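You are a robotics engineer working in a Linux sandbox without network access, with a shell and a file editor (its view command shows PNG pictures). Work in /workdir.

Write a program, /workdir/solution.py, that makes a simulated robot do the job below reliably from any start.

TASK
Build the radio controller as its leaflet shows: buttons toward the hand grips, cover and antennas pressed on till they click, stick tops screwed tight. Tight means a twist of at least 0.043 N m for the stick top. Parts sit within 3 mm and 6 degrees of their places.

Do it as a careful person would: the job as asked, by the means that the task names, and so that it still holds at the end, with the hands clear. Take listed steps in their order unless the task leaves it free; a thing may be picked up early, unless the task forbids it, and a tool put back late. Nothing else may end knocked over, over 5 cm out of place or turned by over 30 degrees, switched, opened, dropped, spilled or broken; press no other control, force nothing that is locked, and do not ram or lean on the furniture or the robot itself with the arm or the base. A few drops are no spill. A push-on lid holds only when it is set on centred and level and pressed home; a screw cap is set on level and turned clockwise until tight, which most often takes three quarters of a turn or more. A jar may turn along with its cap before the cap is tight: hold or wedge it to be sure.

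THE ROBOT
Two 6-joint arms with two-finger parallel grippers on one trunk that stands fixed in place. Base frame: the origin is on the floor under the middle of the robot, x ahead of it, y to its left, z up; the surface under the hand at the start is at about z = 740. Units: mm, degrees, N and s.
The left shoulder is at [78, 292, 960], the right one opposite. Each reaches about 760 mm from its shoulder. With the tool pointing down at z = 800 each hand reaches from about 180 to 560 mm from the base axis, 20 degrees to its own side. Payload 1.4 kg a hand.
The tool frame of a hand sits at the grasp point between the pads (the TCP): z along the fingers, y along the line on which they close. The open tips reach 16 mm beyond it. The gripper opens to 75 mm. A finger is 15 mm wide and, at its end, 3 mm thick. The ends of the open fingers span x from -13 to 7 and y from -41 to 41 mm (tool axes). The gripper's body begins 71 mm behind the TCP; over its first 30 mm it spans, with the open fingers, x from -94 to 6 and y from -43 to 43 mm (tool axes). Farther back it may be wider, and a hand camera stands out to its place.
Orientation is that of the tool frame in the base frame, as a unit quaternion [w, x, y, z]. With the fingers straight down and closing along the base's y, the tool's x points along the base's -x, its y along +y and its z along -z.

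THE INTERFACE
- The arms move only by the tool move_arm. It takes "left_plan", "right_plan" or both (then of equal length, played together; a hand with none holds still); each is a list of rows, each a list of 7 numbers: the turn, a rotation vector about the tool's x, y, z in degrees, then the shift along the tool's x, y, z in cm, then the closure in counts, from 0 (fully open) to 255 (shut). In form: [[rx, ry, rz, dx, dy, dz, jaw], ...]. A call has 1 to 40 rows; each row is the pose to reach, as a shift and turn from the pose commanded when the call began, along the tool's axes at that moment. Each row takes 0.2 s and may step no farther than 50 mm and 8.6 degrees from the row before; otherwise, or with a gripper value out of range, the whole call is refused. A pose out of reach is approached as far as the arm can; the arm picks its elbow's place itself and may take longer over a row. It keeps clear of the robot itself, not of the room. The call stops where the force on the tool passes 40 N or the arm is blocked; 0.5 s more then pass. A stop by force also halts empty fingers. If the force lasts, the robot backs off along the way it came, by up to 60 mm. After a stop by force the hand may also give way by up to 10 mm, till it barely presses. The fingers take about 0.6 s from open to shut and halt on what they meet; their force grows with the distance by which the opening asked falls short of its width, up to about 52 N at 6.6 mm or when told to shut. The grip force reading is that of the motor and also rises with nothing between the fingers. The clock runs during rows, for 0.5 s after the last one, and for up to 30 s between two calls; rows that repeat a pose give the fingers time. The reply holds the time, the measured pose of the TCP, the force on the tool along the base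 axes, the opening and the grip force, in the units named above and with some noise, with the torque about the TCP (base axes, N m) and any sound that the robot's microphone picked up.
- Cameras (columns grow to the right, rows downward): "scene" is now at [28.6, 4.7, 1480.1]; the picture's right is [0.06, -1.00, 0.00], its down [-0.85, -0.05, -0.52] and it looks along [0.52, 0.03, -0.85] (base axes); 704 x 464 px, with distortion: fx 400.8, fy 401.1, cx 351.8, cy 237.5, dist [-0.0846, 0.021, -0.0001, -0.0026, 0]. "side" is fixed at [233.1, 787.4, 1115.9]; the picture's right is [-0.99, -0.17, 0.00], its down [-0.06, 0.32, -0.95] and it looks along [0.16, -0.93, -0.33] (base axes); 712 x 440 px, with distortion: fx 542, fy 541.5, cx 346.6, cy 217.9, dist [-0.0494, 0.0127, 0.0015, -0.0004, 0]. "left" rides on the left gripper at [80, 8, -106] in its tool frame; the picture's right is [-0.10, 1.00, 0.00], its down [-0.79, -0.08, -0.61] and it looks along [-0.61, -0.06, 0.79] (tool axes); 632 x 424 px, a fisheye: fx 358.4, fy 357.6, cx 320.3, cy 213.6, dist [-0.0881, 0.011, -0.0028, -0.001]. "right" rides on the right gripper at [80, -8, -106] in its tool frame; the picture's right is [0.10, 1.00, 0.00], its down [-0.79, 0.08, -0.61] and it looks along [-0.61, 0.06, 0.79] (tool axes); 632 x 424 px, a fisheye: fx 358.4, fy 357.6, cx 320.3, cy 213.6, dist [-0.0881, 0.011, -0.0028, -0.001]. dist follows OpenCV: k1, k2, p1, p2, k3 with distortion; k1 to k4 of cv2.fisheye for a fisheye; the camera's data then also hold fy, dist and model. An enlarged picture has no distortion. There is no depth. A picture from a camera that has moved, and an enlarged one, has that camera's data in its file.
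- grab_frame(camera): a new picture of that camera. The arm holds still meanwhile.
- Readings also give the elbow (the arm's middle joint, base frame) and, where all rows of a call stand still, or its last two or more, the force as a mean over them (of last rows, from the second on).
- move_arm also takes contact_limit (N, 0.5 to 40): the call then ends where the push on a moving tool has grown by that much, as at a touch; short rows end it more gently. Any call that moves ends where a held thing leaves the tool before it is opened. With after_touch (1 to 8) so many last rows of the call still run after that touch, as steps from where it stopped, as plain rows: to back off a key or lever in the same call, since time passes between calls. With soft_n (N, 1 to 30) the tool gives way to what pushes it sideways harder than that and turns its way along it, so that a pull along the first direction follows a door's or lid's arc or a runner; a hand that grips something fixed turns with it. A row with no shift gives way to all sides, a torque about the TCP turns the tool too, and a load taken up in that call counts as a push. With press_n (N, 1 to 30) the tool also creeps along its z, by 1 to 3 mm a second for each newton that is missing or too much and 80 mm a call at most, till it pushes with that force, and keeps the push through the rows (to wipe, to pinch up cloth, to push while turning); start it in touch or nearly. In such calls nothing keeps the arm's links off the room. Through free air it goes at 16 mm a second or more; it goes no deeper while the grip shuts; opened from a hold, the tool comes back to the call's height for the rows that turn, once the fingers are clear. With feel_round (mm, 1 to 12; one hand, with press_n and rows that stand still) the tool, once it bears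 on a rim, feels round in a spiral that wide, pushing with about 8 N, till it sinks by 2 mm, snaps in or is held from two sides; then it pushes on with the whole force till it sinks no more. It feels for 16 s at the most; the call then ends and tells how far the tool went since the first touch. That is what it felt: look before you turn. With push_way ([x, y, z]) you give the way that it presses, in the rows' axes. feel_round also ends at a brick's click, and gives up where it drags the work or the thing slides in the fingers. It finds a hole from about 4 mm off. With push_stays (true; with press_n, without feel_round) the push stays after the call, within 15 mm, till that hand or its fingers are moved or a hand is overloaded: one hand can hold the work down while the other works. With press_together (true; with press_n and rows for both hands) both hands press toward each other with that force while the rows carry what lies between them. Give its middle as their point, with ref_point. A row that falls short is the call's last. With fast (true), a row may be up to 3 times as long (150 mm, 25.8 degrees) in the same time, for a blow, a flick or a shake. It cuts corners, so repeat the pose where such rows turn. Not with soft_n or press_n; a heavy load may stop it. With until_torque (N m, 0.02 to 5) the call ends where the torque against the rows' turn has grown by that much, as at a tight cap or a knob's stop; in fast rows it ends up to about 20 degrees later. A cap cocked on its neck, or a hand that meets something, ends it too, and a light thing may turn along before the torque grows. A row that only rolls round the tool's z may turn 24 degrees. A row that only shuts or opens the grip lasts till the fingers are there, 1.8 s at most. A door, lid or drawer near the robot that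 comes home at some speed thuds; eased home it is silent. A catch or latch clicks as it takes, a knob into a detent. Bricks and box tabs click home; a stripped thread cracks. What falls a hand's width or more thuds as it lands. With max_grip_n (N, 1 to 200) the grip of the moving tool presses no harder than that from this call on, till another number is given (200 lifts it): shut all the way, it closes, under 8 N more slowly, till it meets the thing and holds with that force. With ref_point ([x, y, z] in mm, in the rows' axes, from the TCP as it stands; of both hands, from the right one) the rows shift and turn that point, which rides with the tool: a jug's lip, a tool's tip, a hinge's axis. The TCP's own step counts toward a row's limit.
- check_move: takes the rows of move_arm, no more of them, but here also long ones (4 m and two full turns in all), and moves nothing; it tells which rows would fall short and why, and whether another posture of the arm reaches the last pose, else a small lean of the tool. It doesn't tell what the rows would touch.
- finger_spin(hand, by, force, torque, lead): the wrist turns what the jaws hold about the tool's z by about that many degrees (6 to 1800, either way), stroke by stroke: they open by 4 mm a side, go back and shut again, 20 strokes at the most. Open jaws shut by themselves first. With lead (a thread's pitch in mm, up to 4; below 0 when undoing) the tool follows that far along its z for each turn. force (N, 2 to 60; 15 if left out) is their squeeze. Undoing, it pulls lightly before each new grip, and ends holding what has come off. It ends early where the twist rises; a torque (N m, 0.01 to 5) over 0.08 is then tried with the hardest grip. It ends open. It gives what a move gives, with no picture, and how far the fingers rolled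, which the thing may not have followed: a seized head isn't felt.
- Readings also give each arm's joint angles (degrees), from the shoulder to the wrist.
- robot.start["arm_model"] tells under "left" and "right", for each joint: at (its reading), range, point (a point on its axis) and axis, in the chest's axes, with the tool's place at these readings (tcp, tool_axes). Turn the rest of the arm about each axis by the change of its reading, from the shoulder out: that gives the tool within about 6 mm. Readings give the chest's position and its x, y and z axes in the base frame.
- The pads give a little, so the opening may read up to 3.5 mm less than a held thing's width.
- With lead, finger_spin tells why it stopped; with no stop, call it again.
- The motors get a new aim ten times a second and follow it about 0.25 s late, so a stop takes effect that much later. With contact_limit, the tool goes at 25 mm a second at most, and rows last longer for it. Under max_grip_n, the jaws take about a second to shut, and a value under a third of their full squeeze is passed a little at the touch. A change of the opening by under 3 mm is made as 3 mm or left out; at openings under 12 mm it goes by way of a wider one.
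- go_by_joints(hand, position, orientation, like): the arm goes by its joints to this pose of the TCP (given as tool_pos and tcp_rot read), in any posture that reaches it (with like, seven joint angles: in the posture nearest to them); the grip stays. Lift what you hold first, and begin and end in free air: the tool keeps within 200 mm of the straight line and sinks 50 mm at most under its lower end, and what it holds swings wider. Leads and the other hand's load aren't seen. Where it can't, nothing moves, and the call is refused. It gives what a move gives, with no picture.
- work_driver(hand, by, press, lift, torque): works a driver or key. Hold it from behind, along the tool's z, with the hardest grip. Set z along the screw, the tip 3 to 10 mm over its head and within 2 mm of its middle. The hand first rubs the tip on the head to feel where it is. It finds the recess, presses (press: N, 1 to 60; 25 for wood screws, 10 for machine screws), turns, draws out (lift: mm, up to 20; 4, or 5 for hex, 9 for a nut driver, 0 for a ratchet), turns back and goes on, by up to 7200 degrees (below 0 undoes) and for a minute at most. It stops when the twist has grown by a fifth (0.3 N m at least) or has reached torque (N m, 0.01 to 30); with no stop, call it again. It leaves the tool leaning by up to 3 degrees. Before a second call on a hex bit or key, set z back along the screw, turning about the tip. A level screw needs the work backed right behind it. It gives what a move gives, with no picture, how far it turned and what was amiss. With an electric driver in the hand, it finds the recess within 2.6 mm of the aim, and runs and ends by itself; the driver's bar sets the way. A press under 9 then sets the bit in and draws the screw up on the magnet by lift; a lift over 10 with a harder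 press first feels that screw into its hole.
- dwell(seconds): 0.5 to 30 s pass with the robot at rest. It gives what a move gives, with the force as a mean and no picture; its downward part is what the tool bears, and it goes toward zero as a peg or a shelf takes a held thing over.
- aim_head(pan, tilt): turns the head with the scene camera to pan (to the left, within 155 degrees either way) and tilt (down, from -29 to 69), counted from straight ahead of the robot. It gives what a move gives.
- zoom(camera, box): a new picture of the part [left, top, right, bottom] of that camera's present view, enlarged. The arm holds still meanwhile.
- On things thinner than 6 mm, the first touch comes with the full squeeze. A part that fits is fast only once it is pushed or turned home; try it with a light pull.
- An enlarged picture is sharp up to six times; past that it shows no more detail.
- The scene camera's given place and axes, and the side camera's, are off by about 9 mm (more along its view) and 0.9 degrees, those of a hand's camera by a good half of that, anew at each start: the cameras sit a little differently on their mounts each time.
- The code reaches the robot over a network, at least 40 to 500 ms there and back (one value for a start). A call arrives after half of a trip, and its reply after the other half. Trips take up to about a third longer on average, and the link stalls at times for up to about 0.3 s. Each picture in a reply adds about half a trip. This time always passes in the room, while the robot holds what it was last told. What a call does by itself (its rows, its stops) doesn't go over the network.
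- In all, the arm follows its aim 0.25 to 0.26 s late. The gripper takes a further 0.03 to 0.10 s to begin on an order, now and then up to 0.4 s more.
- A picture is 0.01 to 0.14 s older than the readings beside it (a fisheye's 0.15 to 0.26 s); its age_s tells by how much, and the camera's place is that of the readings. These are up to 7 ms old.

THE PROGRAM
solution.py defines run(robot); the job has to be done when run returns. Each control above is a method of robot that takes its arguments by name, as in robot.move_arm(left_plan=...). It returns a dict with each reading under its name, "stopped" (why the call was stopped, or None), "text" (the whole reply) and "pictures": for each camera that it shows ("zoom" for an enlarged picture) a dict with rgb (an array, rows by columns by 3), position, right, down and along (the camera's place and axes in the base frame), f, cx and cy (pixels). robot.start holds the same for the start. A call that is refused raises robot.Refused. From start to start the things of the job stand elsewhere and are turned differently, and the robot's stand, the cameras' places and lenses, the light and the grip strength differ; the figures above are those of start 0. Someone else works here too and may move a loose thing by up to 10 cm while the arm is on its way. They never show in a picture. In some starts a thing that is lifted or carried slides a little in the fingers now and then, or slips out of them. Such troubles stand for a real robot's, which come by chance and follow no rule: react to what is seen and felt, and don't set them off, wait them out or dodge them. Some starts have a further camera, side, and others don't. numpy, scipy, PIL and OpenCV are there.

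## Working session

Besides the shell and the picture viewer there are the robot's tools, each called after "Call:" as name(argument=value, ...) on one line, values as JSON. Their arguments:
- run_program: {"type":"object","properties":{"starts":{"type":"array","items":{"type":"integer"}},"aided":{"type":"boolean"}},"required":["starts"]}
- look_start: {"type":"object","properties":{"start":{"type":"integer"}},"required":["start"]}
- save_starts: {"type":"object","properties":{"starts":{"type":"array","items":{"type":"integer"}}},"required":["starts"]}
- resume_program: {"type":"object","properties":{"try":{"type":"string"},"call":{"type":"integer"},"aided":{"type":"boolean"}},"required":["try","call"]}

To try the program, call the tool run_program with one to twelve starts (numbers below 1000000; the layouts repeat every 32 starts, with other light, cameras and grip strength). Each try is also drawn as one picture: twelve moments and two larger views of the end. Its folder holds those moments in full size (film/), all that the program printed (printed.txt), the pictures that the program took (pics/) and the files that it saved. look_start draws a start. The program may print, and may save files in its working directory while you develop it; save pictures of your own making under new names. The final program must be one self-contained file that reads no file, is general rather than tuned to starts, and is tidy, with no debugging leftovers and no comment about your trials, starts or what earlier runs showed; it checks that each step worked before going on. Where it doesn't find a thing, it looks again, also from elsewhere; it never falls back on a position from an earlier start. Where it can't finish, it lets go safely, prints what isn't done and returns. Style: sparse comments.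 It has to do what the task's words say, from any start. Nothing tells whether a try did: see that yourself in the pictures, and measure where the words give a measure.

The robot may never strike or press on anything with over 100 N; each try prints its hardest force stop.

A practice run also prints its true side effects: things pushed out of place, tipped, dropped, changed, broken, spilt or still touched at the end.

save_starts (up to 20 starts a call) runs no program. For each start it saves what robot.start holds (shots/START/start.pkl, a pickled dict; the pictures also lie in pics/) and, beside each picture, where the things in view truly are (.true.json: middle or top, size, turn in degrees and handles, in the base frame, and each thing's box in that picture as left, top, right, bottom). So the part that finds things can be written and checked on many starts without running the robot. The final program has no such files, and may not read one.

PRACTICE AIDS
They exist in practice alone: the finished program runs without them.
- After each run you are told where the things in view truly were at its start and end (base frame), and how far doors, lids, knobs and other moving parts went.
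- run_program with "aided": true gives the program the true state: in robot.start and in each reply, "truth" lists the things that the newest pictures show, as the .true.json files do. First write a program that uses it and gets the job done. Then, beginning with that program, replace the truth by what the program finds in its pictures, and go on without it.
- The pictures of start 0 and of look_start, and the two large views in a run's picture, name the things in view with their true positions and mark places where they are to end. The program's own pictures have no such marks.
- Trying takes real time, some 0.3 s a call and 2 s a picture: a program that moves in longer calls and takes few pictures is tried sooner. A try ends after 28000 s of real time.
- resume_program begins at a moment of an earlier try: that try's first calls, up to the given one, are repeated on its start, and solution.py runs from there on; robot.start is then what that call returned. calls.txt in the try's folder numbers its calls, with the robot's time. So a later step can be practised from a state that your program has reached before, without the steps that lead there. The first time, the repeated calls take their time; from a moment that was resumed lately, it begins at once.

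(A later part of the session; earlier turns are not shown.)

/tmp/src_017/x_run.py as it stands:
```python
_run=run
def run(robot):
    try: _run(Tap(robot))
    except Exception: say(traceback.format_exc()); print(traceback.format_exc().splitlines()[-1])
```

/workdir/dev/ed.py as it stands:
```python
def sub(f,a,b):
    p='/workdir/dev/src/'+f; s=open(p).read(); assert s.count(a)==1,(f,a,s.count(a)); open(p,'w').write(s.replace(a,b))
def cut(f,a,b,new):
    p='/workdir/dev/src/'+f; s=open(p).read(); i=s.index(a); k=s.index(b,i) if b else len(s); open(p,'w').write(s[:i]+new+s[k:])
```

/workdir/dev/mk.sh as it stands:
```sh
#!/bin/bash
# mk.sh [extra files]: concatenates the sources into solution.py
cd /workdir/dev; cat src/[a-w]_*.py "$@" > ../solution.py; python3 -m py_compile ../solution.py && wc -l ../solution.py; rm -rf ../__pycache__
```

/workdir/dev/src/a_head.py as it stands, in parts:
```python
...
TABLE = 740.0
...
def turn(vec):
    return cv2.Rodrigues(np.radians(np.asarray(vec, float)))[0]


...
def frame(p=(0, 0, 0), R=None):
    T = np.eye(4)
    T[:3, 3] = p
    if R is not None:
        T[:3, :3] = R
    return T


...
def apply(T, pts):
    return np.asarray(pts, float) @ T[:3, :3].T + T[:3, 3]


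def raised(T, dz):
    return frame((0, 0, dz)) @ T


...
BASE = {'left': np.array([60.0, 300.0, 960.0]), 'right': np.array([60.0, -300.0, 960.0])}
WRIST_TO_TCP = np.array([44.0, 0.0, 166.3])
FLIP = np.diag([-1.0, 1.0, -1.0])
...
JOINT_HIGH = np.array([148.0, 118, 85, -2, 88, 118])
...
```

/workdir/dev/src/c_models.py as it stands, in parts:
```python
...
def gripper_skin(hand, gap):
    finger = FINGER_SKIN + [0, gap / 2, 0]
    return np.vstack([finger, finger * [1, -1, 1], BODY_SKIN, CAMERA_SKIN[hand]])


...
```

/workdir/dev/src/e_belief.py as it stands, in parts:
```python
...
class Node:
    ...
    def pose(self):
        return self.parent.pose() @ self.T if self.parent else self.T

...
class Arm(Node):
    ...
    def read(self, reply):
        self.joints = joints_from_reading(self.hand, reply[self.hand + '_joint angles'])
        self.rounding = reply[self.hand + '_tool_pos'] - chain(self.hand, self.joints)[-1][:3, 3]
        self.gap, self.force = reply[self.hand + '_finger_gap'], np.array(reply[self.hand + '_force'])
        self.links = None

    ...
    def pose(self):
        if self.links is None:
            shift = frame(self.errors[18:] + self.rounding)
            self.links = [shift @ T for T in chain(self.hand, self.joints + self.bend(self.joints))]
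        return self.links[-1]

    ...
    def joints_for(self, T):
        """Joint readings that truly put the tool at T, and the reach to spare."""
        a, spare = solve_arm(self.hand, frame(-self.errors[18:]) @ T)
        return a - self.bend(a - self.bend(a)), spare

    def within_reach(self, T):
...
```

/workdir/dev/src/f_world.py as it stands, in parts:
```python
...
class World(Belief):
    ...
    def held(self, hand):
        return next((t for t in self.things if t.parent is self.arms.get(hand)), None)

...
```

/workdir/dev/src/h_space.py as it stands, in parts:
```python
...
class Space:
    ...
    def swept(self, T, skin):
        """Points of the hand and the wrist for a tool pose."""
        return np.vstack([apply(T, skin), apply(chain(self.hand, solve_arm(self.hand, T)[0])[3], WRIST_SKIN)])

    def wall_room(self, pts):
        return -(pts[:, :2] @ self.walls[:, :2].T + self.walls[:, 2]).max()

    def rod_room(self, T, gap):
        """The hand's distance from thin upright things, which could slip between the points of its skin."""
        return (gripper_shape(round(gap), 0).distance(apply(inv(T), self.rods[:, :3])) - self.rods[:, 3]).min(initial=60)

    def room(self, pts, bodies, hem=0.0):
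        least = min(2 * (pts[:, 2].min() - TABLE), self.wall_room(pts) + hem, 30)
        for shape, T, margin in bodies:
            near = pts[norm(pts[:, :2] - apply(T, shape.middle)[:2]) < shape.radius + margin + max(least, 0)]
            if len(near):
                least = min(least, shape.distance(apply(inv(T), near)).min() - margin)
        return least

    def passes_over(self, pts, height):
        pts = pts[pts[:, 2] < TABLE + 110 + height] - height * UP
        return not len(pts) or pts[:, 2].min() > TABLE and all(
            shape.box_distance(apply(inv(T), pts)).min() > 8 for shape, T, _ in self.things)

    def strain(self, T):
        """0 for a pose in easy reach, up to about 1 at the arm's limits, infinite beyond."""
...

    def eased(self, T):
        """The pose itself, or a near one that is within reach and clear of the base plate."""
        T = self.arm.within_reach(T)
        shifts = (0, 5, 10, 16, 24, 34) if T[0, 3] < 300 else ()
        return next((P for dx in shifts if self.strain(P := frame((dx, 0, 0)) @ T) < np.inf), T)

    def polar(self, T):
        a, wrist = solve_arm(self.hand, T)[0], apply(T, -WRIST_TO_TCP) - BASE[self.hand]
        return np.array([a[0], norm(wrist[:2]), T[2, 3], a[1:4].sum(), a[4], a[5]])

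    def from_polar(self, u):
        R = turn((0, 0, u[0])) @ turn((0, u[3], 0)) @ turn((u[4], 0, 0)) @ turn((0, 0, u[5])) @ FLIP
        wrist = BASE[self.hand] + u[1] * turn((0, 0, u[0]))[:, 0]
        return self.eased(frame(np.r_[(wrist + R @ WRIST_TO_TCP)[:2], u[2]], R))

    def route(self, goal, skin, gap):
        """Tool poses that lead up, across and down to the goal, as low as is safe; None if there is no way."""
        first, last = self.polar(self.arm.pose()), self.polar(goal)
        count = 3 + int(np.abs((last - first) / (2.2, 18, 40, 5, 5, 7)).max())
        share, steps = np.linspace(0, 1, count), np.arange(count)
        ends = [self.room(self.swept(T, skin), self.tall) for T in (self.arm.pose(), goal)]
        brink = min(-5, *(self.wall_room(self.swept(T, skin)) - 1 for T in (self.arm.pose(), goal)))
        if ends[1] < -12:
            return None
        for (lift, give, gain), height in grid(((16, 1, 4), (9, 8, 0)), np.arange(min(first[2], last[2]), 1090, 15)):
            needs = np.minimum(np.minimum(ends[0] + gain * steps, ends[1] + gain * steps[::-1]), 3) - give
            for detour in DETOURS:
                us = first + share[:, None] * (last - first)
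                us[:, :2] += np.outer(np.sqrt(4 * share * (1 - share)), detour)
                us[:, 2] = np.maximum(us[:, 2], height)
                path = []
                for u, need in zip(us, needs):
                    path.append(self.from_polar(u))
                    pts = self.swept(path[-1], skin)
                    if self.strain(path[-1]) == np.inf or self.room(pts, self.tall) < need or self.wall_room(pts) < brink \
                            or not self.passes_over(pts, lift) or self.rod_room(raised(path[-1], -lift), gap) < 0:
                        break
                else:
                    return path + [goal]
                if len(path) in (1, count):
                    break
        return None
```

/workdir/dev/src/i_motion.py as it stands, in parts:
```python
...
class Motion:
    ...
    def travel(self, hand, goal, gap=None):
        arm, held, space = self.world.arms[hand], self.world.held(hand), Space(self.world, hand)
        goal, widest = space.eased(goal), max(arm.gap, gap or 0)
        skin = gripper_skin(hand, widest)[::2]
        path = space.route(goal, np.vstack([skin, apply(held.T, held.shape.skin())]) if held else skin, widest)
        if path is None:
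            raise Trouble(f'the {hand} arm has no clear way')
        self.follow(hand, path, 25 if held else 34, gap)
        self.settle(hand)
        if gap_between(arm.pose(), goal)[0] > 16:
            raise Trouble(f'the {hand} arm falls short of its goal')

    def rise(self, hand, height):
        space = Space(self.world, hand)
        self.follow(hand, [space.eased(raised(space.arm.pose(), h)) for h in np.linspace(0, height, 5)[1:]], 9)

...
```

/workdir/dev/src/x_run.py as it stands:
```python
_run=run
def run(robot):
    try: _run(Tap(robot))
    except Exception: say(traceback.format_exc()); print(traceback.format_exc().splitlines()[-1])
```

```bash
cd /workdir/dev; cat t36.py; export OMP_NUM_THREADS=1; (V=1 python3 t36.py 31 > /tmp/a.txt 2>&1 & V=1 python3 t36.py 2 > /tmp/b.txt 2>&1; wait); tail -22 /tmp/a.txt; tail -22 /tmp/b.txt
```

```text
# t36.py layout: why routes fail in the mock
import sys; L=int(sys.argv[1]); __name__='x'
exec(open('mock.py').read())
r0=Space.route; seen=[]
def route(self,goal,skin,gap):
    p=r0(self,goal,skin,gap)
    if p is None and not seen:
        seen.append(1)
        first,last=self.polar(self.arm.pose()),self.polar(goal); print(first.round(),last.round(),[self.room(self.swept(T, skin), self.tall) for T in (self.arm.pose(), goal)])
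        for h in (800,830,860,890,920,950,1000):
            o=[]
            for s in np.linspace(0,1,7):
                u=first+s*(last-first); u[2]=max(u[2],h); T=self.from_polar(u); pts=self.swept(T,skin)
                o.append(f"{'S' if self.strain(T)==np.inf else '-'}{'-' if self.passes_over(pts,9) else 'P'}{'R' if self.rod_room(raised(T,-9),gap)<0 else '-'}{self.room(pts,self.tall):.0f}/{self.wall_room(pts):.0f}")
            print(h,' '.join(o))
        raise SystemExit
    return p
Space.route=route
r,j,w=make(L); go(r,j)
PLAN take cover right 0 58 0 0 0 0.1 False
before grip [ 0. -0.  0. -0.  0. -0.]
held [ 0. -0.  0.  0.  0.  0.] 57 0
PLAN leave cover True 1.994634596061717 1.994634596061717 [ 468.03 -177.42  755.9 ]
hover 10 [ 0. -0. 21. -0. -0.  0.]
hover 4 [ 0. -0. 15. -0. -0.  0.]
in [ 0. -0.  7. -0. -0.  0.] [0. 0. 0.]
in [ 0. -0.  7. -0. -0.  0.] [0. 0. 0.]
seen [ 0. -0.  7. -0. -0.  0.]
press 8 [0. 0. 0.] [ 0.  -0.  -1.5 -0.  -0.   0. ]
press 16 [0. 0. 0.] [ 0.  -0.  -1.5 -0.  -0.   0. ]
press 22 [0. 0. 0.] [ 0.  -0.  -1.5 -0.  -0.   0. ]
RESULT cover [0. 0. 0. 0. 0. 0.] True True True
PLAN take top right -24 15 0 0 0 3.9 False
[ 22. 434. 802.  -0.  -0.  76.] [-14. 477. 796.  20. -14.  34.] [30, np.float64(-21.21216652099605)]
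800 -P-30/202 -P-30/156 -P-30/114 -PR30/79 -PR29/45 -PR17/17 ----21/-21
830 ---30/202 ---30/156 ---30/114 -P-30/79 -PR30/45 -P-17/17 ----21/-21
860 ---30/202 ---30/156 ---30/114 -P-30/79 ---30/45 -P-17/17 S---21/-21
890 ---30/202 ---30/156 ---30/114 ---30/79 ---30/45 S--17/17 S---21/-21
920 ---30/202 ---30/156 ---30/114 S--30/79 S--30/45 S--17/17 S---21/-21
950 ---30/202 ---30/156 S--30/114 S--30/79 S--30/45 S--17/17 S---19/-19
1000 S--30/202 S--30/156 S--30/114 S--30/78 S--30/46 S--20/20 S---13/-13
held [-0. -0. -0. -0.  0.  0.] 39 0
PLAN leave red True 0.8668069254557373 0.8668069254557373 [369.09 181.25 744.9 ]
hover 10 [-0.  0. 21.  0.  0. -0.]
hover 4 [-0.  0. 15.  0.  0. -0.]
in [-0.  0.  7.  0.  0. -0.] [0. 0. 0.]
in [-0.  0.  7.  0.  0. -0.] [0. 0. 0.]
seen [-0.  0.  7.  0.  0. -0.]
press 4 [0. 0. 0.] [-0.   0.  -1.5  0.   0.  -0. ]
depth [-0.   0.  -1.5  0.   0.  -0. ]
RESULT red [ 0. -0.  0.  0.  0. -0.] True True False
PLAN take blue left -24 40 0 0 0 0.5 False
before grip [-0. -0.  0.  0. -0. -0.]
held [-0. -0. -0.  0.  0.  0.] 39 0
PLAN leave blue True 1.5987641166730142 1.5987641166730142 [400.55  94.8  744.9 ]
[-28. 260. 791.  24.  -0.   0.] [-39. 484. 807.  21.  12. -29.] [30, np.float64(23.104304939149984)]
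800 ---30/257 -P-30/267 -P-30/228 -P-30/188 -P-30/149 -P-30/110 -P-23/71
830 ---30/259 ---30/267 ---30/228 ---30/188 -P-30/149 ---30/110 S--6/71
860 ---30/259 ---30/267 ---30/228 ---30/188 ---30/149 ---29/110 S--26/71
890 ---30/257 ---30/267 ---30/228 ---30/188 ---30/149 S--29/110 S--10/71
920 ---30/257 ---30/267 ---30/228 ---30/188 S--30/149 S--14/110 S--14/78
950 ---30/257 ---30/267 ---30/228 S--30/188 S--30/149 S--30/110 S--17/90
1000 S--30/257 S--30/267 S--30/228 S--30/188 S--30/149 S--29/115 S--29/113
```

```bash
cd /workdir/dev; python3 - <<'E'
from ed import *
sub('i_motion.py',"""        goal, widest = space.eased(goal), max(arm.gap, gap or 0)
        skin = gripper_skin(hand, widest)[::2]
        path = space.route(goal, np.vstack([skin, apply(held.T, held.shape.skin())]) if held else skin, widest)
""","""        goal, skin = space.eased(goal), gripper_skin(hand, gap or arm.gap)[::2]
        path = space.route(goal, np.vstack([skin, apply(held.T, held.shape.skin())]) if held else skin, gap or arm.gap)
""")
cut('h_space.py',"    def from_polar","    def route",'''    def from_polar(self, u):
        """The pose for such values or a slightly lower one, if the arm can take it."""
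        R = turn((0, 0, u[0])) @ turn((0, u[3], 0)) @ turn((u[4], 0, 0)) @ turn((0, 0, u[5])) @ FLIP
        x, y, _ = BASE[self.hand] + u[1] * turn((0, 0, u[0]))[:, 0] + R @ WRIST_TO_TCP
        return next((T for drop in (0, 10, 20) if self.strain(T := self.eased(frame((x, y, u[2] - drop), R))) < np.inf), None)

''')
cut('h_space.py',"                    path.append(self.from_polar(u))","    return None",'''                    if (T := self.from_polar(u)) is None:
                        break
                    pts = self.swept(T, skin)
                    if self.room(pts, self.tall) < need or self.wall_room(pts) < brink \\
                            or not self.passes_over(pts, lift) or self.rod_room(raised(T, -lift), gap) < 0:
                        break
                    path.append(T)
                else:
                    return path + [goal]
                if len(path) in (0, count - 1):
                    break
    ''')
E
sed -n '/def route/,$p' src/h_space.py;  export OMP_NUM_THREADS=1; (python3 mock.py 31 28 13 > /tmp/a.txt 2>&1 &  python3 mock.py 2 12 26 20 > /tmp/b.txt 2>&1; wait); cat /tmp/a.txt /tmp/b.txt
```

```text
    def route(self, goal, skin, gap):
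        """Tool poses that lead up, across and down to the goal, as low as is safe; None if there is no way."""
        first, last = self.polar(self.arm.pose()), self.polar(goal)
        count = 3 + int(np.abs((last - first) / (2.2, 18, 40, 5, 5, 7)).max())
        share, steps = np.linspace(0, 1, count), np.arange(count)
        ends = [self.room(self.swept(T, skin), self.tall) for T in (self.arm.pose(), goal)]
        brink = min(-5, *(self.wall_room(self.swept(T, skin)) - 1 for T in (self.arm.pose(), goal)))
        if ends[1] < -12:
            return None
        for (lift, give, gain), height in grid(((16, 1, 4), (9, 8, 0)), np.arange(min(first[2], last[2]), 1090, 15)):
            needs = np.minimum(np.minimum(ends[0] + gain * steps, ends[1] + gain * steps[::-1]), 3) - give
            for detour in DETOURS:
                us = first + share[:, None] * (last - first)
                us[:, :2] += np.outer(np.sqrt(4 * share * (1 - share)), detour)
                us[:, 2] = np.maximum(us[:, 2], height)
                path = []
                for u, need in zip(us, needs):
                    if (T := self.from_polar(u)) is None:
                        break
                    pts = self.swept(T, skin)
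                    if self.room(pts, self.tall) < need or self.wall_room(pts) < brink \
                            or not self.passes_over(pts, lift) or self.rod_room(raised(T, -lift), gap) < 0:
                        break
                    path.append(T)
                else:
                    return path + [goal]
                if len(path) in (0, count - 1):
                    break
        return None
31 red:r0 blu:r0 bat:r0 mod:r-12 cov:r0 top:r-24 top:r0 ant:r0 ant:r0 | 725s sim 11s cpu
28 red:l8 blu:r0 ant:r0> bat:r-24~> bat:r0 mod:r0 cov:r-20~> cov:r8 top:r0 top:r-24 ant:r0 ant:r0 | 791s sim 25s cpu
13 red:r0 blu:r0 bat:r0 mod:r-24> mod:r0 cov:r-20~> cov:r0 ant:r0> top:r-24 top:r54> top:r0 ant:r0 ant:r0 | 821s sim 28s cpu
2 red:l-24~> red:l0 blu:l-24 bat:r23 [the left arm has no clear way] bat:r23 bat:r23 bat:r23 bat:r23 bat:r23 bat:r23 bat:r23 bat:r23 bat:r23 bat:r23 bat:r23 bat:r23 bat:r23 bat:r23 bat:r23 bat:r23 bat:r23 bat:r23 bat:r23 bat:r23 bat:r23 bat:r23 bat:r23 bat:r23 bat:r23 bat:r23 bat:r23 bat:r23 bat:r23 STUCK too many tries at the battery | 92s sim 12s cpu
12 red:l0 blu:l23 ant:r41> bat:l56~> bat:l0 mod:r-12> mod:l0 cov:r30> cov:l8 top:l0 top:l-12 ant:l0 ant:r45 | 928s sim 27s cpu
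26 red:l-12 ant:l30> ant:r41> blu:l51> blu:l0 bat:r8> bat:l0 mod:l16 cov:l0~> cov:l8 top:l0 top:r51> top:l0 ant:l0 ant:l0 | 893s sim 39s cpu
20 red:l-12 blu:l0 bat:r16 mod:l30 cov:r8 top:r-30 top:r56~R-14> top:l0 ant:r0 ant:r-12 | 797s sim 22s cpu
```

```bash
cd /workdir/dev; python3 - <<'E'
s=open('t36.py').read()
s=s.replace("T=self.from_polar(u); pts=self.swept(T,skin)","T=self.from_polar(u)\n                if T is None: o.append('S'); continue\n                pts=self.swept(T,skin)")
s=s.replace("        raise SystemExit","        print(self.arm.joints, self.arm.joints_for(self.arm.pose()))\n        raise SystemExit")
open('t36.py','w').write(s)
E
V=1 python3 t36.py 2 | tail -10
```

```text
PLAN take battery right 23 30 0 0 0 0.4 False
[-39. 484. 822.  21.  12. -29.] [ 15. 264. 970.  -0.   0.   0.] [np.float64(11.525619116415506), 30]
800 -P-19/71 ---30/121 ---30/182 ---30/247 ---30/235 ---30/203 ---30/173
830 -P-13/71 ---30/121 ---30/182 ---30/247 ---30/235 ---30/203 ---30/173
860 S ---30/121 ---30/182 ---30/247 ---30/235 ---30/203 ---30/173
890 S ---30/121 ---30/182 ---30/247 ---30/235 ---30/203 ---30/173
920 S S ---30/182 ---30/247 ---30/235 ---30/203 ---30/173
950 S S ---30/182 ---30/247 ---30/235 ---30/203 ---30/173
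1000 S S S S ---30/235 ---30/203 ---30/173
[-39.01  66.63 -43.93  -1.71  12.33 -29.23] (array([-39.01,  66.63, -43.93,  -1.71,  12.33, -29.23]), np.float64(20.368690603306618))
```

```bash
cd /workdir/dev; python3 - <<'E'
from ed import *
cut('h_space.py',"    def eased","    def polar",'''    def eased(self, T):
        """The pose itself, or a near one that is within reach and clear of the base plate."""
        T = self.arm.within_reach(T)
        a = self.arm.joints_for(T)[0]
        way = -turn((0, 0, a[0]))[:, 0] if a[3] > JOINT_HIGH[3] else np.array([1, 0, 0])
        shifts = (0, 2, 4, 7, 11, 16, 24, 34) if T[0, 3] < 300 or a[3] > JOINT_HIGH[3] else ()
        return next((P for shift in shifts if self.strain(P := frame(shift * way) @ T) < np.inf), T)

''')
sub('i_motion.py',"""        if path is None:
""","""        if path is None:
            if arm.pose()[2, 3] < TABLE + 130:
                self.rise(hand, 20)
""")
E
export OMP_NUM_THREADS=1; (python3 mock.py 28 $(seq 0 14) > /tmp/a.txt 2>&1 &  python3 mock.py $(seq 15 27) 29 30 31 > /tmp/b.txt 2>&1; wait); cat /tmp/a.txt /tmp/b.txt | grep "\[\|STUCK\|Error\|^28 \|^2 "; cat /tmp/a.txt /tmp/b.txt | wc -l
```

```text
28 red:l8 blu:r0 ant:r0> bat:r-24~> bat:r0 mod:r0 cov:r-20~> cov:r8 top:r0 top:r-24 ant:r0 ant:r0 | 791s sim 28s cpu
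2 red:l-24~> red:l0 blu:l-24 bat:r23 mod:l30 cov:l0 top:l0 top:r-12 ant:l0 ant:l23 | 764s sim 14s cpu
32
```

```bash
cd /workdir/dev; ./mk.sh src/x_log.py src/x_run.py; df -h /workdir | tail -1
```

```text
2284 ../solution.py
/dev/vda        252G  8.9G   73G  11% /
```

Call:
run_program(starts=[13,15,24,25,26,28,31,12,2,10,9,3], aided=true)

```text
start 13: the program ran to its end; ended at 955 s after 637 calls; force stops 0; side effects: none; picture: runs/020_start13/film.png
truly, at the start (base frame, mm): controller shell middle [364.0, -300.0, 752.0], turned -91.0 degrees; red stick gimbal middle [266.0, -166.0, 762.0], turned 176.0 degrees; blue stick gimbal middle [372.0, -96.0, 762.0], turned 28.0 degrees; yellow controller battery middle [288.0, -65.0, 750.0], turned -20.0 degrees; orange radio module middle [214.0, -446.0, 753.0], turned -32.0 degrees; stick top middle [208.0, -540.0, 749.0], turned -110.0 degrees; stick top middle [303.0, -612.0, 749.0], turned -132.0 degrees; white face cover middle [215.0, -313.0, 747.0], turned 107.0 degrees; black rod antenna middle [286.0, -490.0, 790.0], turned -87.0 degrees; black rod antenna middle [289.0, -544.0, 790.0], turned -87.0 degrees; antenna peg strip middle [287.0, -517.0, 748.0], turned -87.0 degrees; brass thumb nut middle [488.0, 110.0, 746.0], turned -90.0 degrees; radio controller leaflet middle [596.0, -399.0, 873.0], turned -84.0 degrees; brass thumb nut middle [553.0, 110.0, 746.0], turned -90.0 degrees; orange cell grid middle [498.0, 235.0, 744.0], turned -90.0 degrees; red dust cap middle [628.0, 110.0, 747.0], turned -90.0 degrees
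truly, at the end (base frame, mm): controller shell middle [362.0, -299.0, 752.0], turned -94.0 degrees; red stick gimbal middle [368.0, -254.0, 767.0], turned 176.0 degrees; blue stick gimbal middle [362.0, -345.0, 767.0], turned -5.0 degrees; yellow controller battery middle [365.0, -299.0, 755.0], turned -94.0 degrees; orange radio module middle [408.0, -302.0, 758.0], turned 86.0 degrees; stick top middle [362.0, -345.0, 790.0], turned 125.0 degrees; stick top middle [368.0, -254.0, 790.0], turned 16.0 degrees; white face cover middle [365.0, -299.0, 763.0], turned -94.0 degrees; black rod antenna middle [412.0, -248.0, 798.0], turned -101.0 degrees; black rod antenna middle [405.0, -356.0, 798.0], turned 123.0 degrees; antenna peg strip middle [287.0, -517.0, 748.0], turned -87.0 degrees; orange cell grid middle [498.0, 235.0, 744.0], turned -90.0 degrees; brass thumb nut middle [488.0, 110.0, 746.0], turned -90.0 degrees; radio controller leaflet middle [596.0, -398.0, 873.0], turned -84.0 degrees; pack case middle [548.0, 385.0, 793.0], turned -90.0 degrees; brass thumb nut middle [553.0, 110.0, 746.0], turned -90.0 degrees
The controller is built.

start 15: the program ran to its end; ended at 897 s after 570 calls; force stops 0; side effects: none; picture: runs/020_start15/film.png
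truly, at the start (base frame, mm): controller shell middle [391.0, 100.0, 752.0], turned -38.0 degrees; red stick gimbal middle [363.0, 323.0, 762.0], turned -4.0 degrees; blue stick gimbal middle [293.0, 224.0, 762.0], turned 145.0 degrees; yellow controller battery middle [443.0, -144.0, 750.0], turned -138.0 degrees; orange radio module middle [636.0, 69.0, 753.0], turned 17.0 degrees; stick top middle [538.0, 45.0, 749.0], turned 135.0 degrees; stick top middle [562.0, -130.0, 749.0], turned -116.0 degrees; white face cover middle [308.0, -24.0, 747.0], turned -49.0 degrees; black rod antenna middle [492.0, -28.0, 790.0], turned -68.0 degrees; black rod antenna middle [512.0, -78.0, 790.0], turned -68.0 degrees; antenna peg strip middle [502.0, -53.0, 748.0], turned -68.0 degrees; radio controller leaflet middle [606.0, 315.0, 873.0], turned -45.0 degrees; brass thumb nut middle [197.0, 494.0, 746.0], turned -45.0 degrees
truly, at the end (base frame, mm): controller shell middle [392.0, 100.0, 752.0], turned -38.0 degrees; red stick gimbal middle [357.0, 131.0, 767.0], turned 51.0 degrees; blue stick gimbal middle [430.0, 75.0, 767.0], turned 141.0 degrees; yellow controller battery middle [394.0, 102.0, 755.0], turned -37.0 degrees; orange radio module middle [420.0, 136.0, 758.0], turned 142.0 degrees; stick top middle [357.0, 131.0, 790.0], turned -91.0 degrees; stick top middle [430.0, 75.0, 790.0], turned -87.0 degrees; white face cover middle [394.0, 103.0, 763.0], turned -38.0 degrees; black rod antenna middle [377.0, 170.0, 798.0], turned 81.0 degrees; black rod antenna middle [463.0, 104.0, 798.0], turned -128.0 degrees; brass thumb nut middle [197.0, 494.0, 746.0], turned -45.0 degrees; brass thumb nut middle [243.0, 540.0, 746.0], turned -45.0 degrees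; red dust cap middle [296.0, 593.0, 747.0], turned -45.0 degrees; orange cell grid middle [115.0, 589.0, 744.0], turned -45.0 degrees; radio controller leaflet middle [606.0, 315.0, 873.0], turned -45.0 degrees; antenna peg strip middle [502.0, -53.0, 748.0], turned -68.0 degrees
battery: right arm: stopped in row 4 (right hand): the held thing left the tool
The controller is built.

start 24: the program ran to its end; ended at 909 s after 542 calls; force stops 0; side effects: none; picture: runs/020_start24/film.png
truly, at the start (base frame, mm): controller shell middle [463.0, 107.0, 752.0], turned -45.0 degrees; red stick gimbal middle [362.0, 225.0, 762.0], turned 48.0 degrees; blue stick gimbal middle [289.0, 301.0, 762.0], turned -142.0 degrees; yellow controller battery middle [480.0, 245.0, 750.0], turned -161.0 degrees; orange radio module middle [602.0, -107.0, 753.0], turned -115.0 degrees; stick top middle [455.0, -130.0, 749.0], turned -14.0 degrees; stick top middle [351.0, 63.0, 749.0], turned -147.0 degrees; white face cover middle [463.0, -51.0, 747.0], turned -43.0 degrees; black rod antenna middle [623.0, 70.0, 790.0], turned -23.0 degrees; black rod antenna middle [673.0, 49.0, 790.0], turned -23.0 degrees; brass thumb nut middle [267.0, 494.0, 746.0], turned -45.0 degrees; brass thumb nut middle [313.0, 540.0, 746.0], turned -45.0 degrees; radio controller leaflet middle [693.0, 294.0, 873.0], turned -50.0 degrees; red dust cap middle [366.0, 593.0, 747.0], turned -45.0 degrees; orange cell grid middle [186.0, 589.0, 744.0], turned -45.0 degrees; antenna peg strip middle [648.0, 59.0, 748.0], turned -23.0 degrees
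truly, at the end (base frame, mm): controller shell middle [464.0, 108.0, 752.0], turned -46.0 degrees; red stick gimbal middle [434.0, 143.0, 767.0], turned 43.0 degrees; blue stick gimbal middle [499.0, 77.0, 767.0], turned 43.0 degrees; yellow controller battery middle [466.0, 110.0, 755.0], turned 134.0 degrees; orange radio module middle [497.0, 140.0, 758.0], turned -46.0 degrees; stick top middle [499.0, 77.0, 790.0], turned 45.0 degrees; stick top middle [434.0, 143.0, 790.0], turned -87.0 degrees; white face cover middle [466.0, 110.0, 763.0], turned -45.0 degrees; black rod antenna middle [459.0, 178.0, 798.0], turned 23.0 degrees; black rod antenna middle [535.0, 101.0, 798.0], turned 7.0 degrees; brass thumb nut middle [267.0, 494.0, 746.0], turned -45.0 degrees; brass thumb nut middle [313.0, 540.0, 746.0], turned -45.0 degrees; orange cell grid middle [186.0, 589.0, 744.0], turned -45.0 degrees; red dust cap middle [366.0, 593.0, 747.0], turned -45.0 degrees; blue contact board middle [264.0, 667.0, 744.0], turned -45.0 degrees; grey pack lid middle [327.0, 730.0, 748.0], turned -45.0 degrees
The controller is built.

start 25: the program ran to its end; ended at 998 s after 564 calls; force stops 0; side effects: none; picture: runs/020_start25/film.png
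truly, at the start (base frame, mm): controller shell middle [400.0, 120.0, 752.0], turned 179.0 degrees; red stick gimbal middle [280.0, 205.0, 762.0], turned -114.0 degrees; blue stick gimbal middle [260.0, 318.0, 762.0], turned 69.0 degrees; yellow controller battery middle [483.0, -186.0, 750.0], turned 12.0 degrees; orange radio module middle [431.0, -79.0, 753.0], turned -4.0 degrees; stick top middle [497.0, 15.0, 749.0], turned 111.0 degrees; stick top middle [479.0, -102.0, 749.0], turned 159.0 degrees; white face cover middle [301.0, -17.0, 747.0], turned -40.0 degrees; black rod antenna middle [580.0, 85.0, 790.0], turned -66.0 degrees; black rod antenna middle [602.0, 36.0, 790.0], turned -66.0 degrees; radio controller leaflet middle [638.0, 244.0, 873.0], turned -41.0 degrees; antenna peg strip middle [591.0, 60.0, 748.0], turned -66.0 degrees; brass thumb nut middle [197.0, 494.0, 746.0], turned -45.0 degrees; brass thumb nut middle [243.0, 540.0, 746.0], turned -45.0 degrees
truly, at the end (base frame, mm): controller shell middle [400.0, 120.0, 752.0], turned 179.0 degrees; red stick gimbal middle [446.0, 116.0, 767.0], turned -2.0 degrees; blue stick gimbal middle [354.0, 118.0, 767.0], turned -2.0 degrees; orange radio module middle [399.0, 75.0, 758.0], turned -1.0 degrees; stick top middle [446.0, 116.0, 790.0], turned -10.0 degrees; stick top middle [354.0, 118.0, 790.0], turned 23.0 degrees; white face cover middle [400.0, 117.0, 763.0], turned 179.0 degrees; black rod antenna middle [453.0, 73.0, 798.0], turned -35.0 degrees; black rod antenna middle [345.0, 76.0, 798.0], turned -66.0 degrees; brass thumb nut middle [197.0, 494.0, 746.0], turned -45.0 degrees; brass thumb nut middle [243.0, 540.0, 746.0], turned -45.0 degrees; red dust cap middle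 [296.0, 593.0, 747.0], turned -45.0 degrees; orange cell grid middle [115.0, 589.0, 744.0], turned -45.0 degrees; radio controller leaflet middle [638.0, 244.0, 873.0], turned -41.0 degrees; blue contact board middle [193.0, 667.0, 744.0], turned -45.0 degrees
antenna by the blue stick: the antenna is not seen where it was
The controller is built.

start 26: the program ran to its end; ended at 1006 s after 660 calls; force stops 0; side effects: none; picture: runs/020_start26/film.png
truly, at the start (base frame, mm): controller shell middle [434.0, 168.0, 752.0], turned -44.0 degrees; red stick gimbal middle [225.0, 276.0, 762.0], turned 69.0 degrees; blue stick gimbal middle [675.0, 43.0, 762.0], turned -175.0 degrees; yellow controller battery middle [510.0, -92.0, 750.0], turned -77.0 degrees; orange radio module middle [467.0, -56.0, 753.0], turned -151.0 degrees; stick top middle [274.0, 130.0, 749.0], turned -131.0 degrees; stick top middle [552.0, -155.0, 749.0], turned -22.0 degrees; white face cover middle [391.0, 51.0, 747.0], turned -51.0 degrees; black rod antenna middle [580.0, 24.0, 790.0], turned -40.0 degrees; black rod antenna middle [621.0, -11.0, 790.0], turned -40.0 degrees; radio controller leaflet middle [591.0, 343.0, 873.0], turned -49.0 degrees; antenna peg strip middle [601.0, 6.0, 748.0], turned -40.0 degrees; brass thumb nut middle [232.0, 529.0, 746.0], turned -45.0 degrees; brass thumb nut middle [278.0, 575.0, 746.0], turned -45.0 degrees
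truly, at the end (base frame, mm): controller shell middle [434.0, 169.0, 752.0], turned -44.0 degrees; red stick gimbal middle [403.0, 203.0, 767.0], turned 44.0 degrees; blue stick gimbal middle [469.0, 139.0, 767.0], turned -46.0 degrees; orange radio module middle [466.0, 202.0, 758.0], turned -44.0 degrees; stick top middle [403.0, 203.0, 790.0], turned -87.0 degrees; stick top middle [469.0, 139.0, 790.0], turned 8.0 degrees; white face cover middle [436.0, 171.0, 763.0], turned -45.0 degrees; black rod antenna middle [505.0, 164.0, 798.0], turned -85.0 degrees; black rod antenna middle [428.0, 239.0, 798.0], turned -85.0 degrees; brass thumb nut middle [232.0, 529.0, 746.0], turned -45.0 degrees; brass thumb nut middle [278.0, 575.0, 746.0], turned -45.0 degrees; radio controller leaflet middle [591.0, 343.0, 873.0], turned -49.0 degrees; red dust cap middle [331.0, 628.0, 747.0], turned -45.0 degrees; orange cell grid middle [151.0, 624.0, 744.0], turned -45.0 degrees; blue contact board middle [228.0, 702.0, 744.0], turned -45.0 degrees
red gimbal: things have been moved
red gimbal: the red is not seen where it was
red gimbal: the red is not seen where it was
The controller is built.

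start 28: the program ran to its end; ended at 1011 s after 630 calls; force stops 0; side effects: none; picture: runs/020_start28/film.png
truly, at the start (base frame, mm): controller shell middle [348.0, -142.0, 752.0], turned -94.0 degrees; red stick gimbal middle [435.0, 82.0, 762.0], turned 160.0 degrees; blue stick gimbal middle [305.0, 0.0, 762.0], turned -27.0 degrees; yellow controller battery middle [182.0, -448.0, 750.0], turned -112.0 degrees; orange radio module middle [467.0, -274.0, 753.0], turned -68.0 degrees; stick top middle [204.0, -401.0, 749.0], turned -84.0 degrees; stick top middle [263.0, -252.0, 749.0], turned -17.0 degrees; white face cover middle [215.0, -115.0, 747.0], turned -102.0 degrees; black rod antenna middle [255.0, -325.0, 790.0], turned -81.0 degrees; black rod antenna middle [263.0, -378.0, 790.0], turned -81.0 degrees; antenna peg strip middle [259.0, -351.0, 748.0], turned -81.0 degrees; radio controller leaflet middle [639.0, -92.0, 873.0], turned -78.0 degrees; brass thumb nut middle [488.0, 260.0, 746.0], turned -90.0 degrees
truly, at the end (base frame, mm): controller shell middle [348.0, -142.0, 752.0], turned -95.0 degrees; red stick gimbal middle [355.0, -96.0, 767.0], turned 84.0 degrees; blue stick gimbal middle [347.0, -188.0, 767.0], turned -6.0 degrees; yellow controller battery middle [351.0, -142.0, 755.0], turned -95.0 degrees; orange radio module middle [393.0, -145.0, 758.0], turned 85.0 degrees; stick top middle [347.0, -188.0, 790.0], turned 49.0 degrees; stick top middle [355.0, -96.0, 790.0], turned -95.0 degrees; white face cover middle [351.0, -142.0, 763.0], turned -95.0 degrees; black rod antenna middle [389.0, -199.0, 798.0], turned -156.0 degrees; black rod antenna middle [398.0, -92.0, 798.0],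 turned -95.0 degrees; antenna peg strip middle [259.0, -351.0, 748.0], turned -81.0 degrees; brass thumb nut middle [488.0, 260.0, 746.0], turned -90.0 degrees; orange cell grid middle [498.0, 385.0, 744.0], turned -90.0 degrees; brass thumb nut middle [553.0, 260.0, 746.0], turned -90.0 degrees; blue contact board middle [608.0, 385.0, 744.0], turned -90.0 degrees; red dust cap middle [628.0, 260.0, 747.0], turned -90.0 degrees
battery: right arm: out of reach
radio module: things have been moved
The controller is built.

start 31: the program ran to its end; ended at 885 s after 524 calls; force stops 0; side effects: none; picture: runs/020_start31/film.png
truly, at the start (base frame, mm): controller shell middle [471.0, -177.0, 752.0], turned 98.0 degrees; red stick gimbal middle [300.0, -49.0, 762.0], turned 8.0 degrees; blue stick gimbal middle [447.0, 36.0, 762.0], turned -70.0 degrees; yellow controller battery middle [295.0, -336.0, 750.0], turned -42.0 degrees; orange radio module middle [235.0, -236.0, 753.0], turned 105.0 degrees; stick top middle [238.0, -57.0, 749.0], turned 84.0 degrees; stick top middle [427.0, -455.0, 749.0], turned 142.0 degrees; white face cover middle [324.0, -209.0, 747.0], turned 91.0 degrees; black rod antenna middle [444.0, -326.0, 790.0], turned -121.0 degrees; black rod antenna middle [417.0, -372.0, 790.0], turned -121.0 degrees; antenna peg strip middle [430.0, -349.0, 748.0], turned -121.0 degrees; radio controller leaflet middle [688.0, -89.0, 873.0], turned -94.0 degrees; brass thumb nut middle [538.0, 260.0, 746.0], turned -90.0 degrees
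truly, at the end (base frame, mm): controller shell middle [471.0, -176.0, 752.0], turned 98.0 degrees; red stick gimbal middle [474.0, -222.0, 767.0], turned 96.0 degrees; blue stick gimbal middle [462.0, -131.0, 767.0], turned -84.0 degrees; yellow controller battery middle [468.0, -177.0, 755.0], turned -82.0 degrees; orange radio module middle [426.0, -182.0, 758.0], turned -82.0 degrees; stick top middle [462.0, -131.0, 790.0], turned 110.0 degrees; stick top middle [474.0, -222.0, 790.0], turned 50.0 degrees; white face cover middle [468.0, -177.0, 763.0], turned 98.0 degrees; black rod antenna middle [432.0, -236.0, 798.0], turned -166.0 degrees; black rod antenna middle [418.0, -129.0, 798.0], turned 60.0 degrees; antenna peg strip middle [430.0, -349.0, 748.0], turned -121.0 degrees; brass thumb nut middle [538.0, 260.0, 746.0], turned -90.0 degrees; orange cell grid middle [548.0, 385.0, 744.0], turned -90.0 degrees; brass thumb nut middle [603.0, 260.0, 746.0], turned -90.0 degrees
The controller is built.

start 12: the program ran to its end; ended at 980 s after 627 calls; force stops 0; side effects: none; picture: runs/020_start12/film.png
truly, at the start (base frame, mm): controller shell middle [491.0, 46.0, 752.0], turned -24.0 degrees; red stick gimbal middle [374.0, 340.0, 762.0], turned 1.0 degrees; blue stick gimbal middle [393.0, 230.0, 762.0], turned -84.0 degrees; yellow controller battery middle [703.0, 0.0, 750.0], turned 47.0 degrees; orange radio module middle [558.0, -212.0, 753.0], turned 114.0 degrees; stick top middle [318.0, 16.0, 749.0], turned 132.0 degrees; stick top middle [407.0, -49.0, 749.0], turned 171.0 degrees; white face cover middle [594.0, -141.0, 747.0], turned 141.0 degrees; black rod antenna middle [645.0, -27.0, 790.0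], turned -44.0 degrees; black rod antenna middle [684.0, -64.0, 790.0], turned -44.0 degrees; radio controller leaflet middle [680.0, 254.0, 873.0], turned -37.0 degrees; brass thumb nut middle [302.0, 458.0, 746.0], turned -45.0 degrees; brass thumb nut middle [348.0, 504.0, 746.0], turned -45.0 degrees; antenna peg strip middle [665.0, -46.0, 748.0], turned -44.0 degrees; red dust cap middle [401.0, 557.0, 747.0], turned -45.0 degrees
truly, at the end (base frame, mm): controller shell middle [490.0, 46.0, 752.0], turned -26.0 degrees; red stick gimbal middle [450.0, 69.0, 767.0], turned -27.0 degrees; blue stick gimbal middle [533.0, 29.0, 767.0], turned 153.0 degrees; yellow controller battery middle [492.0, 49.0, 755.0], turned -26.0 degrees; orange radio module middle [510.0, 87.0, 758.0], turned 154.0 degrees; stick top middle [533.0, 29.0, 790.0], turned -97.0 degrees; stick top middle [450.0, 69.0, 790.0], turned 63.0 degrees; white face cover middle [492.0, 49.0, 763.0], turned -26.0 degrees; black rod antenna middle [462.0, 111.0, 798.0], turned -14.0 degrees; black rod antenna middle [559.0, 64.0, 798.0], turned -29.0 degrees; brass thumb nut middle [348.0, 504.0, 746.0], turned -45.0 degrees; orange cell grid middle [221.0, 554.0, 744.0], turned -45.0 degrees; red dust cap middle [401.0, 557.0, 747.0], turned -45.0 degrees; blue contact board middle [299.0, 632.0, 744.0], turned -45.0 degrees; grey pack lid middle [362.0, 695.0, 748.0], turned -45.0 degrees; pack case middle [150.0, 695.0, 793.0], turned -45.0 degrees
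The controller is built.

start 2: the program ran to its end; ended at 894 s after 561 calls; force stops 0; side effects: none; picture: runs/020_start2/film.png
truly, at the start (base frame, mm): controller shell middle [382.0, 137.0, 752.0], turned -70.0 degrees; red stick gimbal middle [183.0, 129.0, 762.0], turned -53.0 degrees; blue stick gimbal middle [196.0, 226.0, 762.0], turned -28.0 degrees; yellow controller battery middle [415.0, -112.0, 750.0], turned -76.0 degrees; orange radio module middle [593.0, 86.0, 753.0], turned 123.0 degrees; stick top middle [414.0, -15.0, 749.0], turned 177.0 degrees; stick top middle [489.0, -62.0, 749.0], turned -64.0 degrees; white face cover middle [286.0, 30.0, 747.0], turned -48.0 degrees; black rod antenna middle [508.0, 64.0, 790.0], turned -45.0 degrees; black rod antenna middle [546.0, 26.0, 790.0], turned -45.0 degrees; antenna peg strip middle [527.0, 45.0, 748.0], turned -45.0 degrees; radio controller leaflet middle [571.0, 346.0, 873.0], turned -35.0 degrees; brass thumb nut middle [161.0, 529.0, 746.0], turned -45.0 degrees
truly, at the end (base frame, mm): controller shell middle [383.0, 137.0, 752.0], turned -70.0 degrees; red stick gimbal middle [370.0, 181.0, 767.0], turned 109.0 degrees; blue stick gimbal middle [401.0, 94.0, 767.0], turned -71.0 degrees; yellow controller battery middle [386.0, 138.0, 755.0], turned -70.0 degrees; orange radio module middle [426.0, 152.0, 758.0], turned 110.0 degrees; stick top middle [370.0, 181.0, 790.0], turned 175.0 degrees; stick top middle [401.0, 94.0, 790.0], turned -34.0 degrees; white face cover middle [386.0, 138.0, 763.0], turned -70.0 degrees; black rod antenna middle [408.0, 203.0, 798.0], turned -30.0 degrees; black rod antenna middle [445.0, 101.0, 798.0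], turned -30.0 degrees; brass thumb nut middle [161.0, 529.0, 746.0], turned -45.0 degrees; brass thumb nut middle [207.0, 575.0, 746.0], turned -45.0 degrees; radio controller leaflet middle [571.0, 346.0, 873.0], turned -35.0 degrees; red dust cap middle [260.0, 628.0, 747.0], turned -45.0 degrees; orange cell grid middle [80.0, 624.0, 744.0], turned -45.0 degrees; blue contact board middle [157.0, 702.0, 744.0], turned -45.0 degrees
The controller is built.

start 10: the program ran to its end; ended at 928 s after 606 calls; force stops 0; side effects: none; picture: runs/020_start10/film.png
truly, at the start (base frame, mm): controller shell middle [444.0, 68.0, 752.0], turned -39.0 degrees; red stick gimbal middle [324.0, 154.0, 762.0], turned 124.0 degrees; blue stick gimbal middle [381.0, 215.0, 762.0], turned 34.0 degrees; yellow controller battery middle [556.0, -25.0, 750.0], turned 34.0 degrees; orange radio module middle [498.0, -170.0, 753.0], turned -57.0 degrees; stick top middle [520.0, 143.0, 749.0], turned -168.0 degrees; stick top middle [393.0, -123.0, 749.0], turned 54.0 degrees; white face cover middle [271.0, 61.0, 747.0], turned -37.0 degrees; black rod antenna middle [630.0, 31.0, 790.0], turned -45.0 degrees; black rod antenna middle [668.0, -7.0, 790.0], turned -45.0 degrees; radio controller leaflet middle [618.0, 305.0, 873.0], turned -32.0 degrees; brass thumb nut middle [232.0, 458.0, 746.0], turned -45.0 degrees; antenna peg strip middle [649.0, 12.0, 748.0], turned -45.0 degrees; brass thumb nut middle [278.0, 504.0, 746.0], turned -45.0 degrees
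truly, at the end (base frame, mm): controller shell middle [445.0, 68.0, 752.0], turned -40.0 degrees; red stick gimbal middle [411.0, 100.0, 767.0], turned -131.0 degrees; blue stick gimbal middle [482.0, 41.0, 767.0], turned 49.0 degrees; yellow controller battery middle [447.0, 70.0, 755.0], turned 140.0 degrees; orange radio module middle [474.0, 103.0, 758.0], turned -40.0 degrees; stick top middle [411.0, 100.0, 790.0], turned 161.0 degrees; stick top middle [482.0, 41.0, 790.0], turned 68.0 degrees; white face cover middle [446.0, 70.0, 763.0], turned -40.0 degrees; black rod antenna middle [433.0, 138.0, 798.0], turned 17.0 degrees; black rod antenna middle [515.0, 69.0, 798.0], turned 120.0 degrees; brass thumb nut middle [232.0, 458.0, 746.0], turned -45.0 degrees; brass thumb nut middle [278.0, 504.0, 746.0], turned -45.0 degrees; red dust cap middle [331.0, 557.0, 747.0], turned -45.0 degrees; orange cell grid middle [150.0, 554.0, 744.0], turned -45.0 degrees; blue contact board middle [228.0, 632.0, 744.0], turned -45.0 degrees; radio controller leaflet middle [618.0, 305.0, 873.0], turned -32.0 degrees
cover: things have been moved
The controller is built.

start 9: the program ran to its end; ended at 971 s after 566 calls; force stops 0; side effects: none; picture: runs/020_start9/film.png
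truly, at the start (base frame, mm): controller shell middle [419.0, 230.0, 752.0], turned -145.0 degrees; red stick gimbal middle [245.0, 323.0, 762.0], turned 39.0 degrees; blue stick gimbal middle [292.0, 281.0, 762.0], turned 121.0 degrees; yellow controller battery middle [515.0, -11.0, 750.0], turned -62.0 degrees; orange radio module middle [594.0, 28.0, 753.0], turned 59.0 degrees; stick top middle [671.0, 181.0, 749.0], turned 148.0 degrees; stick top middle [227.0, 223.0, 749.0], turned 93.0 degrees; white face cover middle [348.0, 98.0, 747.0], turned -41.0 degrees; black rod antenna middle [514.0, 126.0, 790.0], turned -32.0 degrees; black rod antenna middle [560.0, 98.0, 790.0], turned -32.0 degrees; radio controller leaflet middle [571.0, 450.0, 873.0], turned -42.0 degrees; antenna peg strip middle [537.0, 112.0, 748.0], turned -32.0 degrees; brass thumb nut middle [232.0, 600.0, 746.0], turned -45.0 degrees; brass thumb nut middle [278.0, 646.0, 746.0], turned -45.0 degrees; red dust cap middle [331.0, 699.0, 747.0], turned -45.0 degrees
truly, at the end (base frame, mm): controller shell middle [419.0, 230.0, 752.0], turned -145.0 degrees; red stick gimbal middle [458.0, 254.0, 767.0], turned 123.0 degrees; blue stick gimbal middle [383.0, 202.0, 767.0], turned 123.0 degrees; yellow controller battery middle [420.0, 228.0, 755.0], turned 34.0 degrees; orange radio module middle [445.0, 193.0, 758.0], turned 35.0 degrees; stick top middle [458.0, 254.0, 790.0], turned 102.0 degrees; stick top middle [383.0, 202.0, 790.0], turned 137.0 degrees; white face cover middle [421.0, 228.0, 763.0], turned -145.0 degrees; black rod antenna middle [489.0, 223.0, 798.0], turned -77.0 degrees; black rod antenna middle [401.0, 162.0, 798.0], turned -32.0 degrees; brass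 thumb nut middle [232.0, 600.0, 746.0], turned -45.0 degrees; radio controller leaflet middle [571.0, 450.0, 873.0], turned -42.0 degrees; brass thumb nut middle [278.0, 646.0, 746.0], turned -45.0 degrees; red dust cap middle [331.0, 699.0, 747.0], turned -45.0 degrees; antenna peg strip middle [537.0, 112.0, 748.0], turned -32.0 degrees; orange cell grid middle [150.0, 695.0, 744.0], turned -45.0 degrees
cover: left arm: stopped in row 5 (left hand): the held thing left the tool
The controller is built.

start 3: the program ran to its end; ended at 593 s after 439 calls; force stops 0; side effects: none; picture: runs/020_start3/film.png
truly, at the start (base frame, mm): controller shell middle [312.0, 99.0, 752.0], turned 83.0 degrees; red stick gimbal middle [243.0, 298.0, 762.0], turned -163.0 degrees; blue stick gimbal middle [419.0, 216.0, 762.0], turned 36.0 degrees; yellow controller battery middle [561.0, -88.0, 750.0], turned -100.0 degrees; orange radio module middle [386.0, -73.0, 753.0], turned -152.0 degrees; stick top middle [481.0, -71.0, 749.0], turned -149.0 degrees; stick top middle [510.0, 138.0, 749.0], turned 44.0 degrees; white face cover middle [470.0, -184.0, 747.0], turned -52.0 degrees; black rod antenna middle [468.0, 14.0, 790.0], turned -42.0 degrees; black rod antenna middle [508.0, -23.0, 790.0], turned -42.0 degrees; radio controller leaflet middle [641.0, 248.0, 873.0], turned -44.0 degrees; antenna peg strip middle [488.0, -5.0, 748.0], turned -42.0 degrees; brass thumb nut middle [196.0, 494.0, 746.0], turned -45.0 degrees; brass thumb nut middle [242.0, 540.0, 746.0], turned -45.0 degrees; red dust cap middle [295.0, 593.0, 747.0], turned -45.0 degrees
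truly, at the end (base frame, mm): controller shell middle [312.0, 98.0, 752.0], turned 83.0 degrees; red stick gimbal middle [303.0, 53.0, 767.0], turned 172.0 degrees; blue stick gimbal middle [314.0, 144.0, 767.0], turned -7.0 degrees; orange radio module middle [266.0, 104.0, 758.0], turned -97.0 degrees; stick top middle [465.0, -62.0, 747.0], turned -120.0 degrees; stick top middle [303.0, 53.0, 790.0], turned 57.0 degrees; white face cover middle [309.0, 99.0, 763.0], turned 83.0 degrees; black rod antenna middle [468.0, 14.0, 790.0], turned -42.0 degrees; black rod antenna middle [508.0, -23.0, 790.0], turned -42.0 degrees; brass thumb nut middle [196.0, 494.0, 746.0], turned -45.0 degrees; brass thumb nut middle [242.0, 540.0, 746.0], turned -45.0 degrees; red dust cap middle [295.0, 593.0, 747.0], turned -45.0 degrees; orange cell grid middle [115.0, 589.0, 744.0], turned -45.0 degrees; blue contact board middle [193.0, 667.0, 744.0], turned -45.0 degrees; antenna peg strip middle [488.0, -5.0, 748.0], turned -42.0 degrees; radio controller leaflet middle [641.0, 248.0, 873.0], turned -44.0 degrees
battery: right arm: stopped in row 8 (right hand): the held thing left the tool
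top of the red stick: the top is not seen where it was
top of the blue stick: there is no way to get hold of the top of the blue stick
top of the blue stick: there is no way to get hold of the top of the blue stick
top of the blue stick: there is no way to get hold of the top of the blue stick
Stopped: too many tries at the top of the blue stick.
Not done: top of the blue stick, antenna by the red stick, antenna by the blue stick.
```

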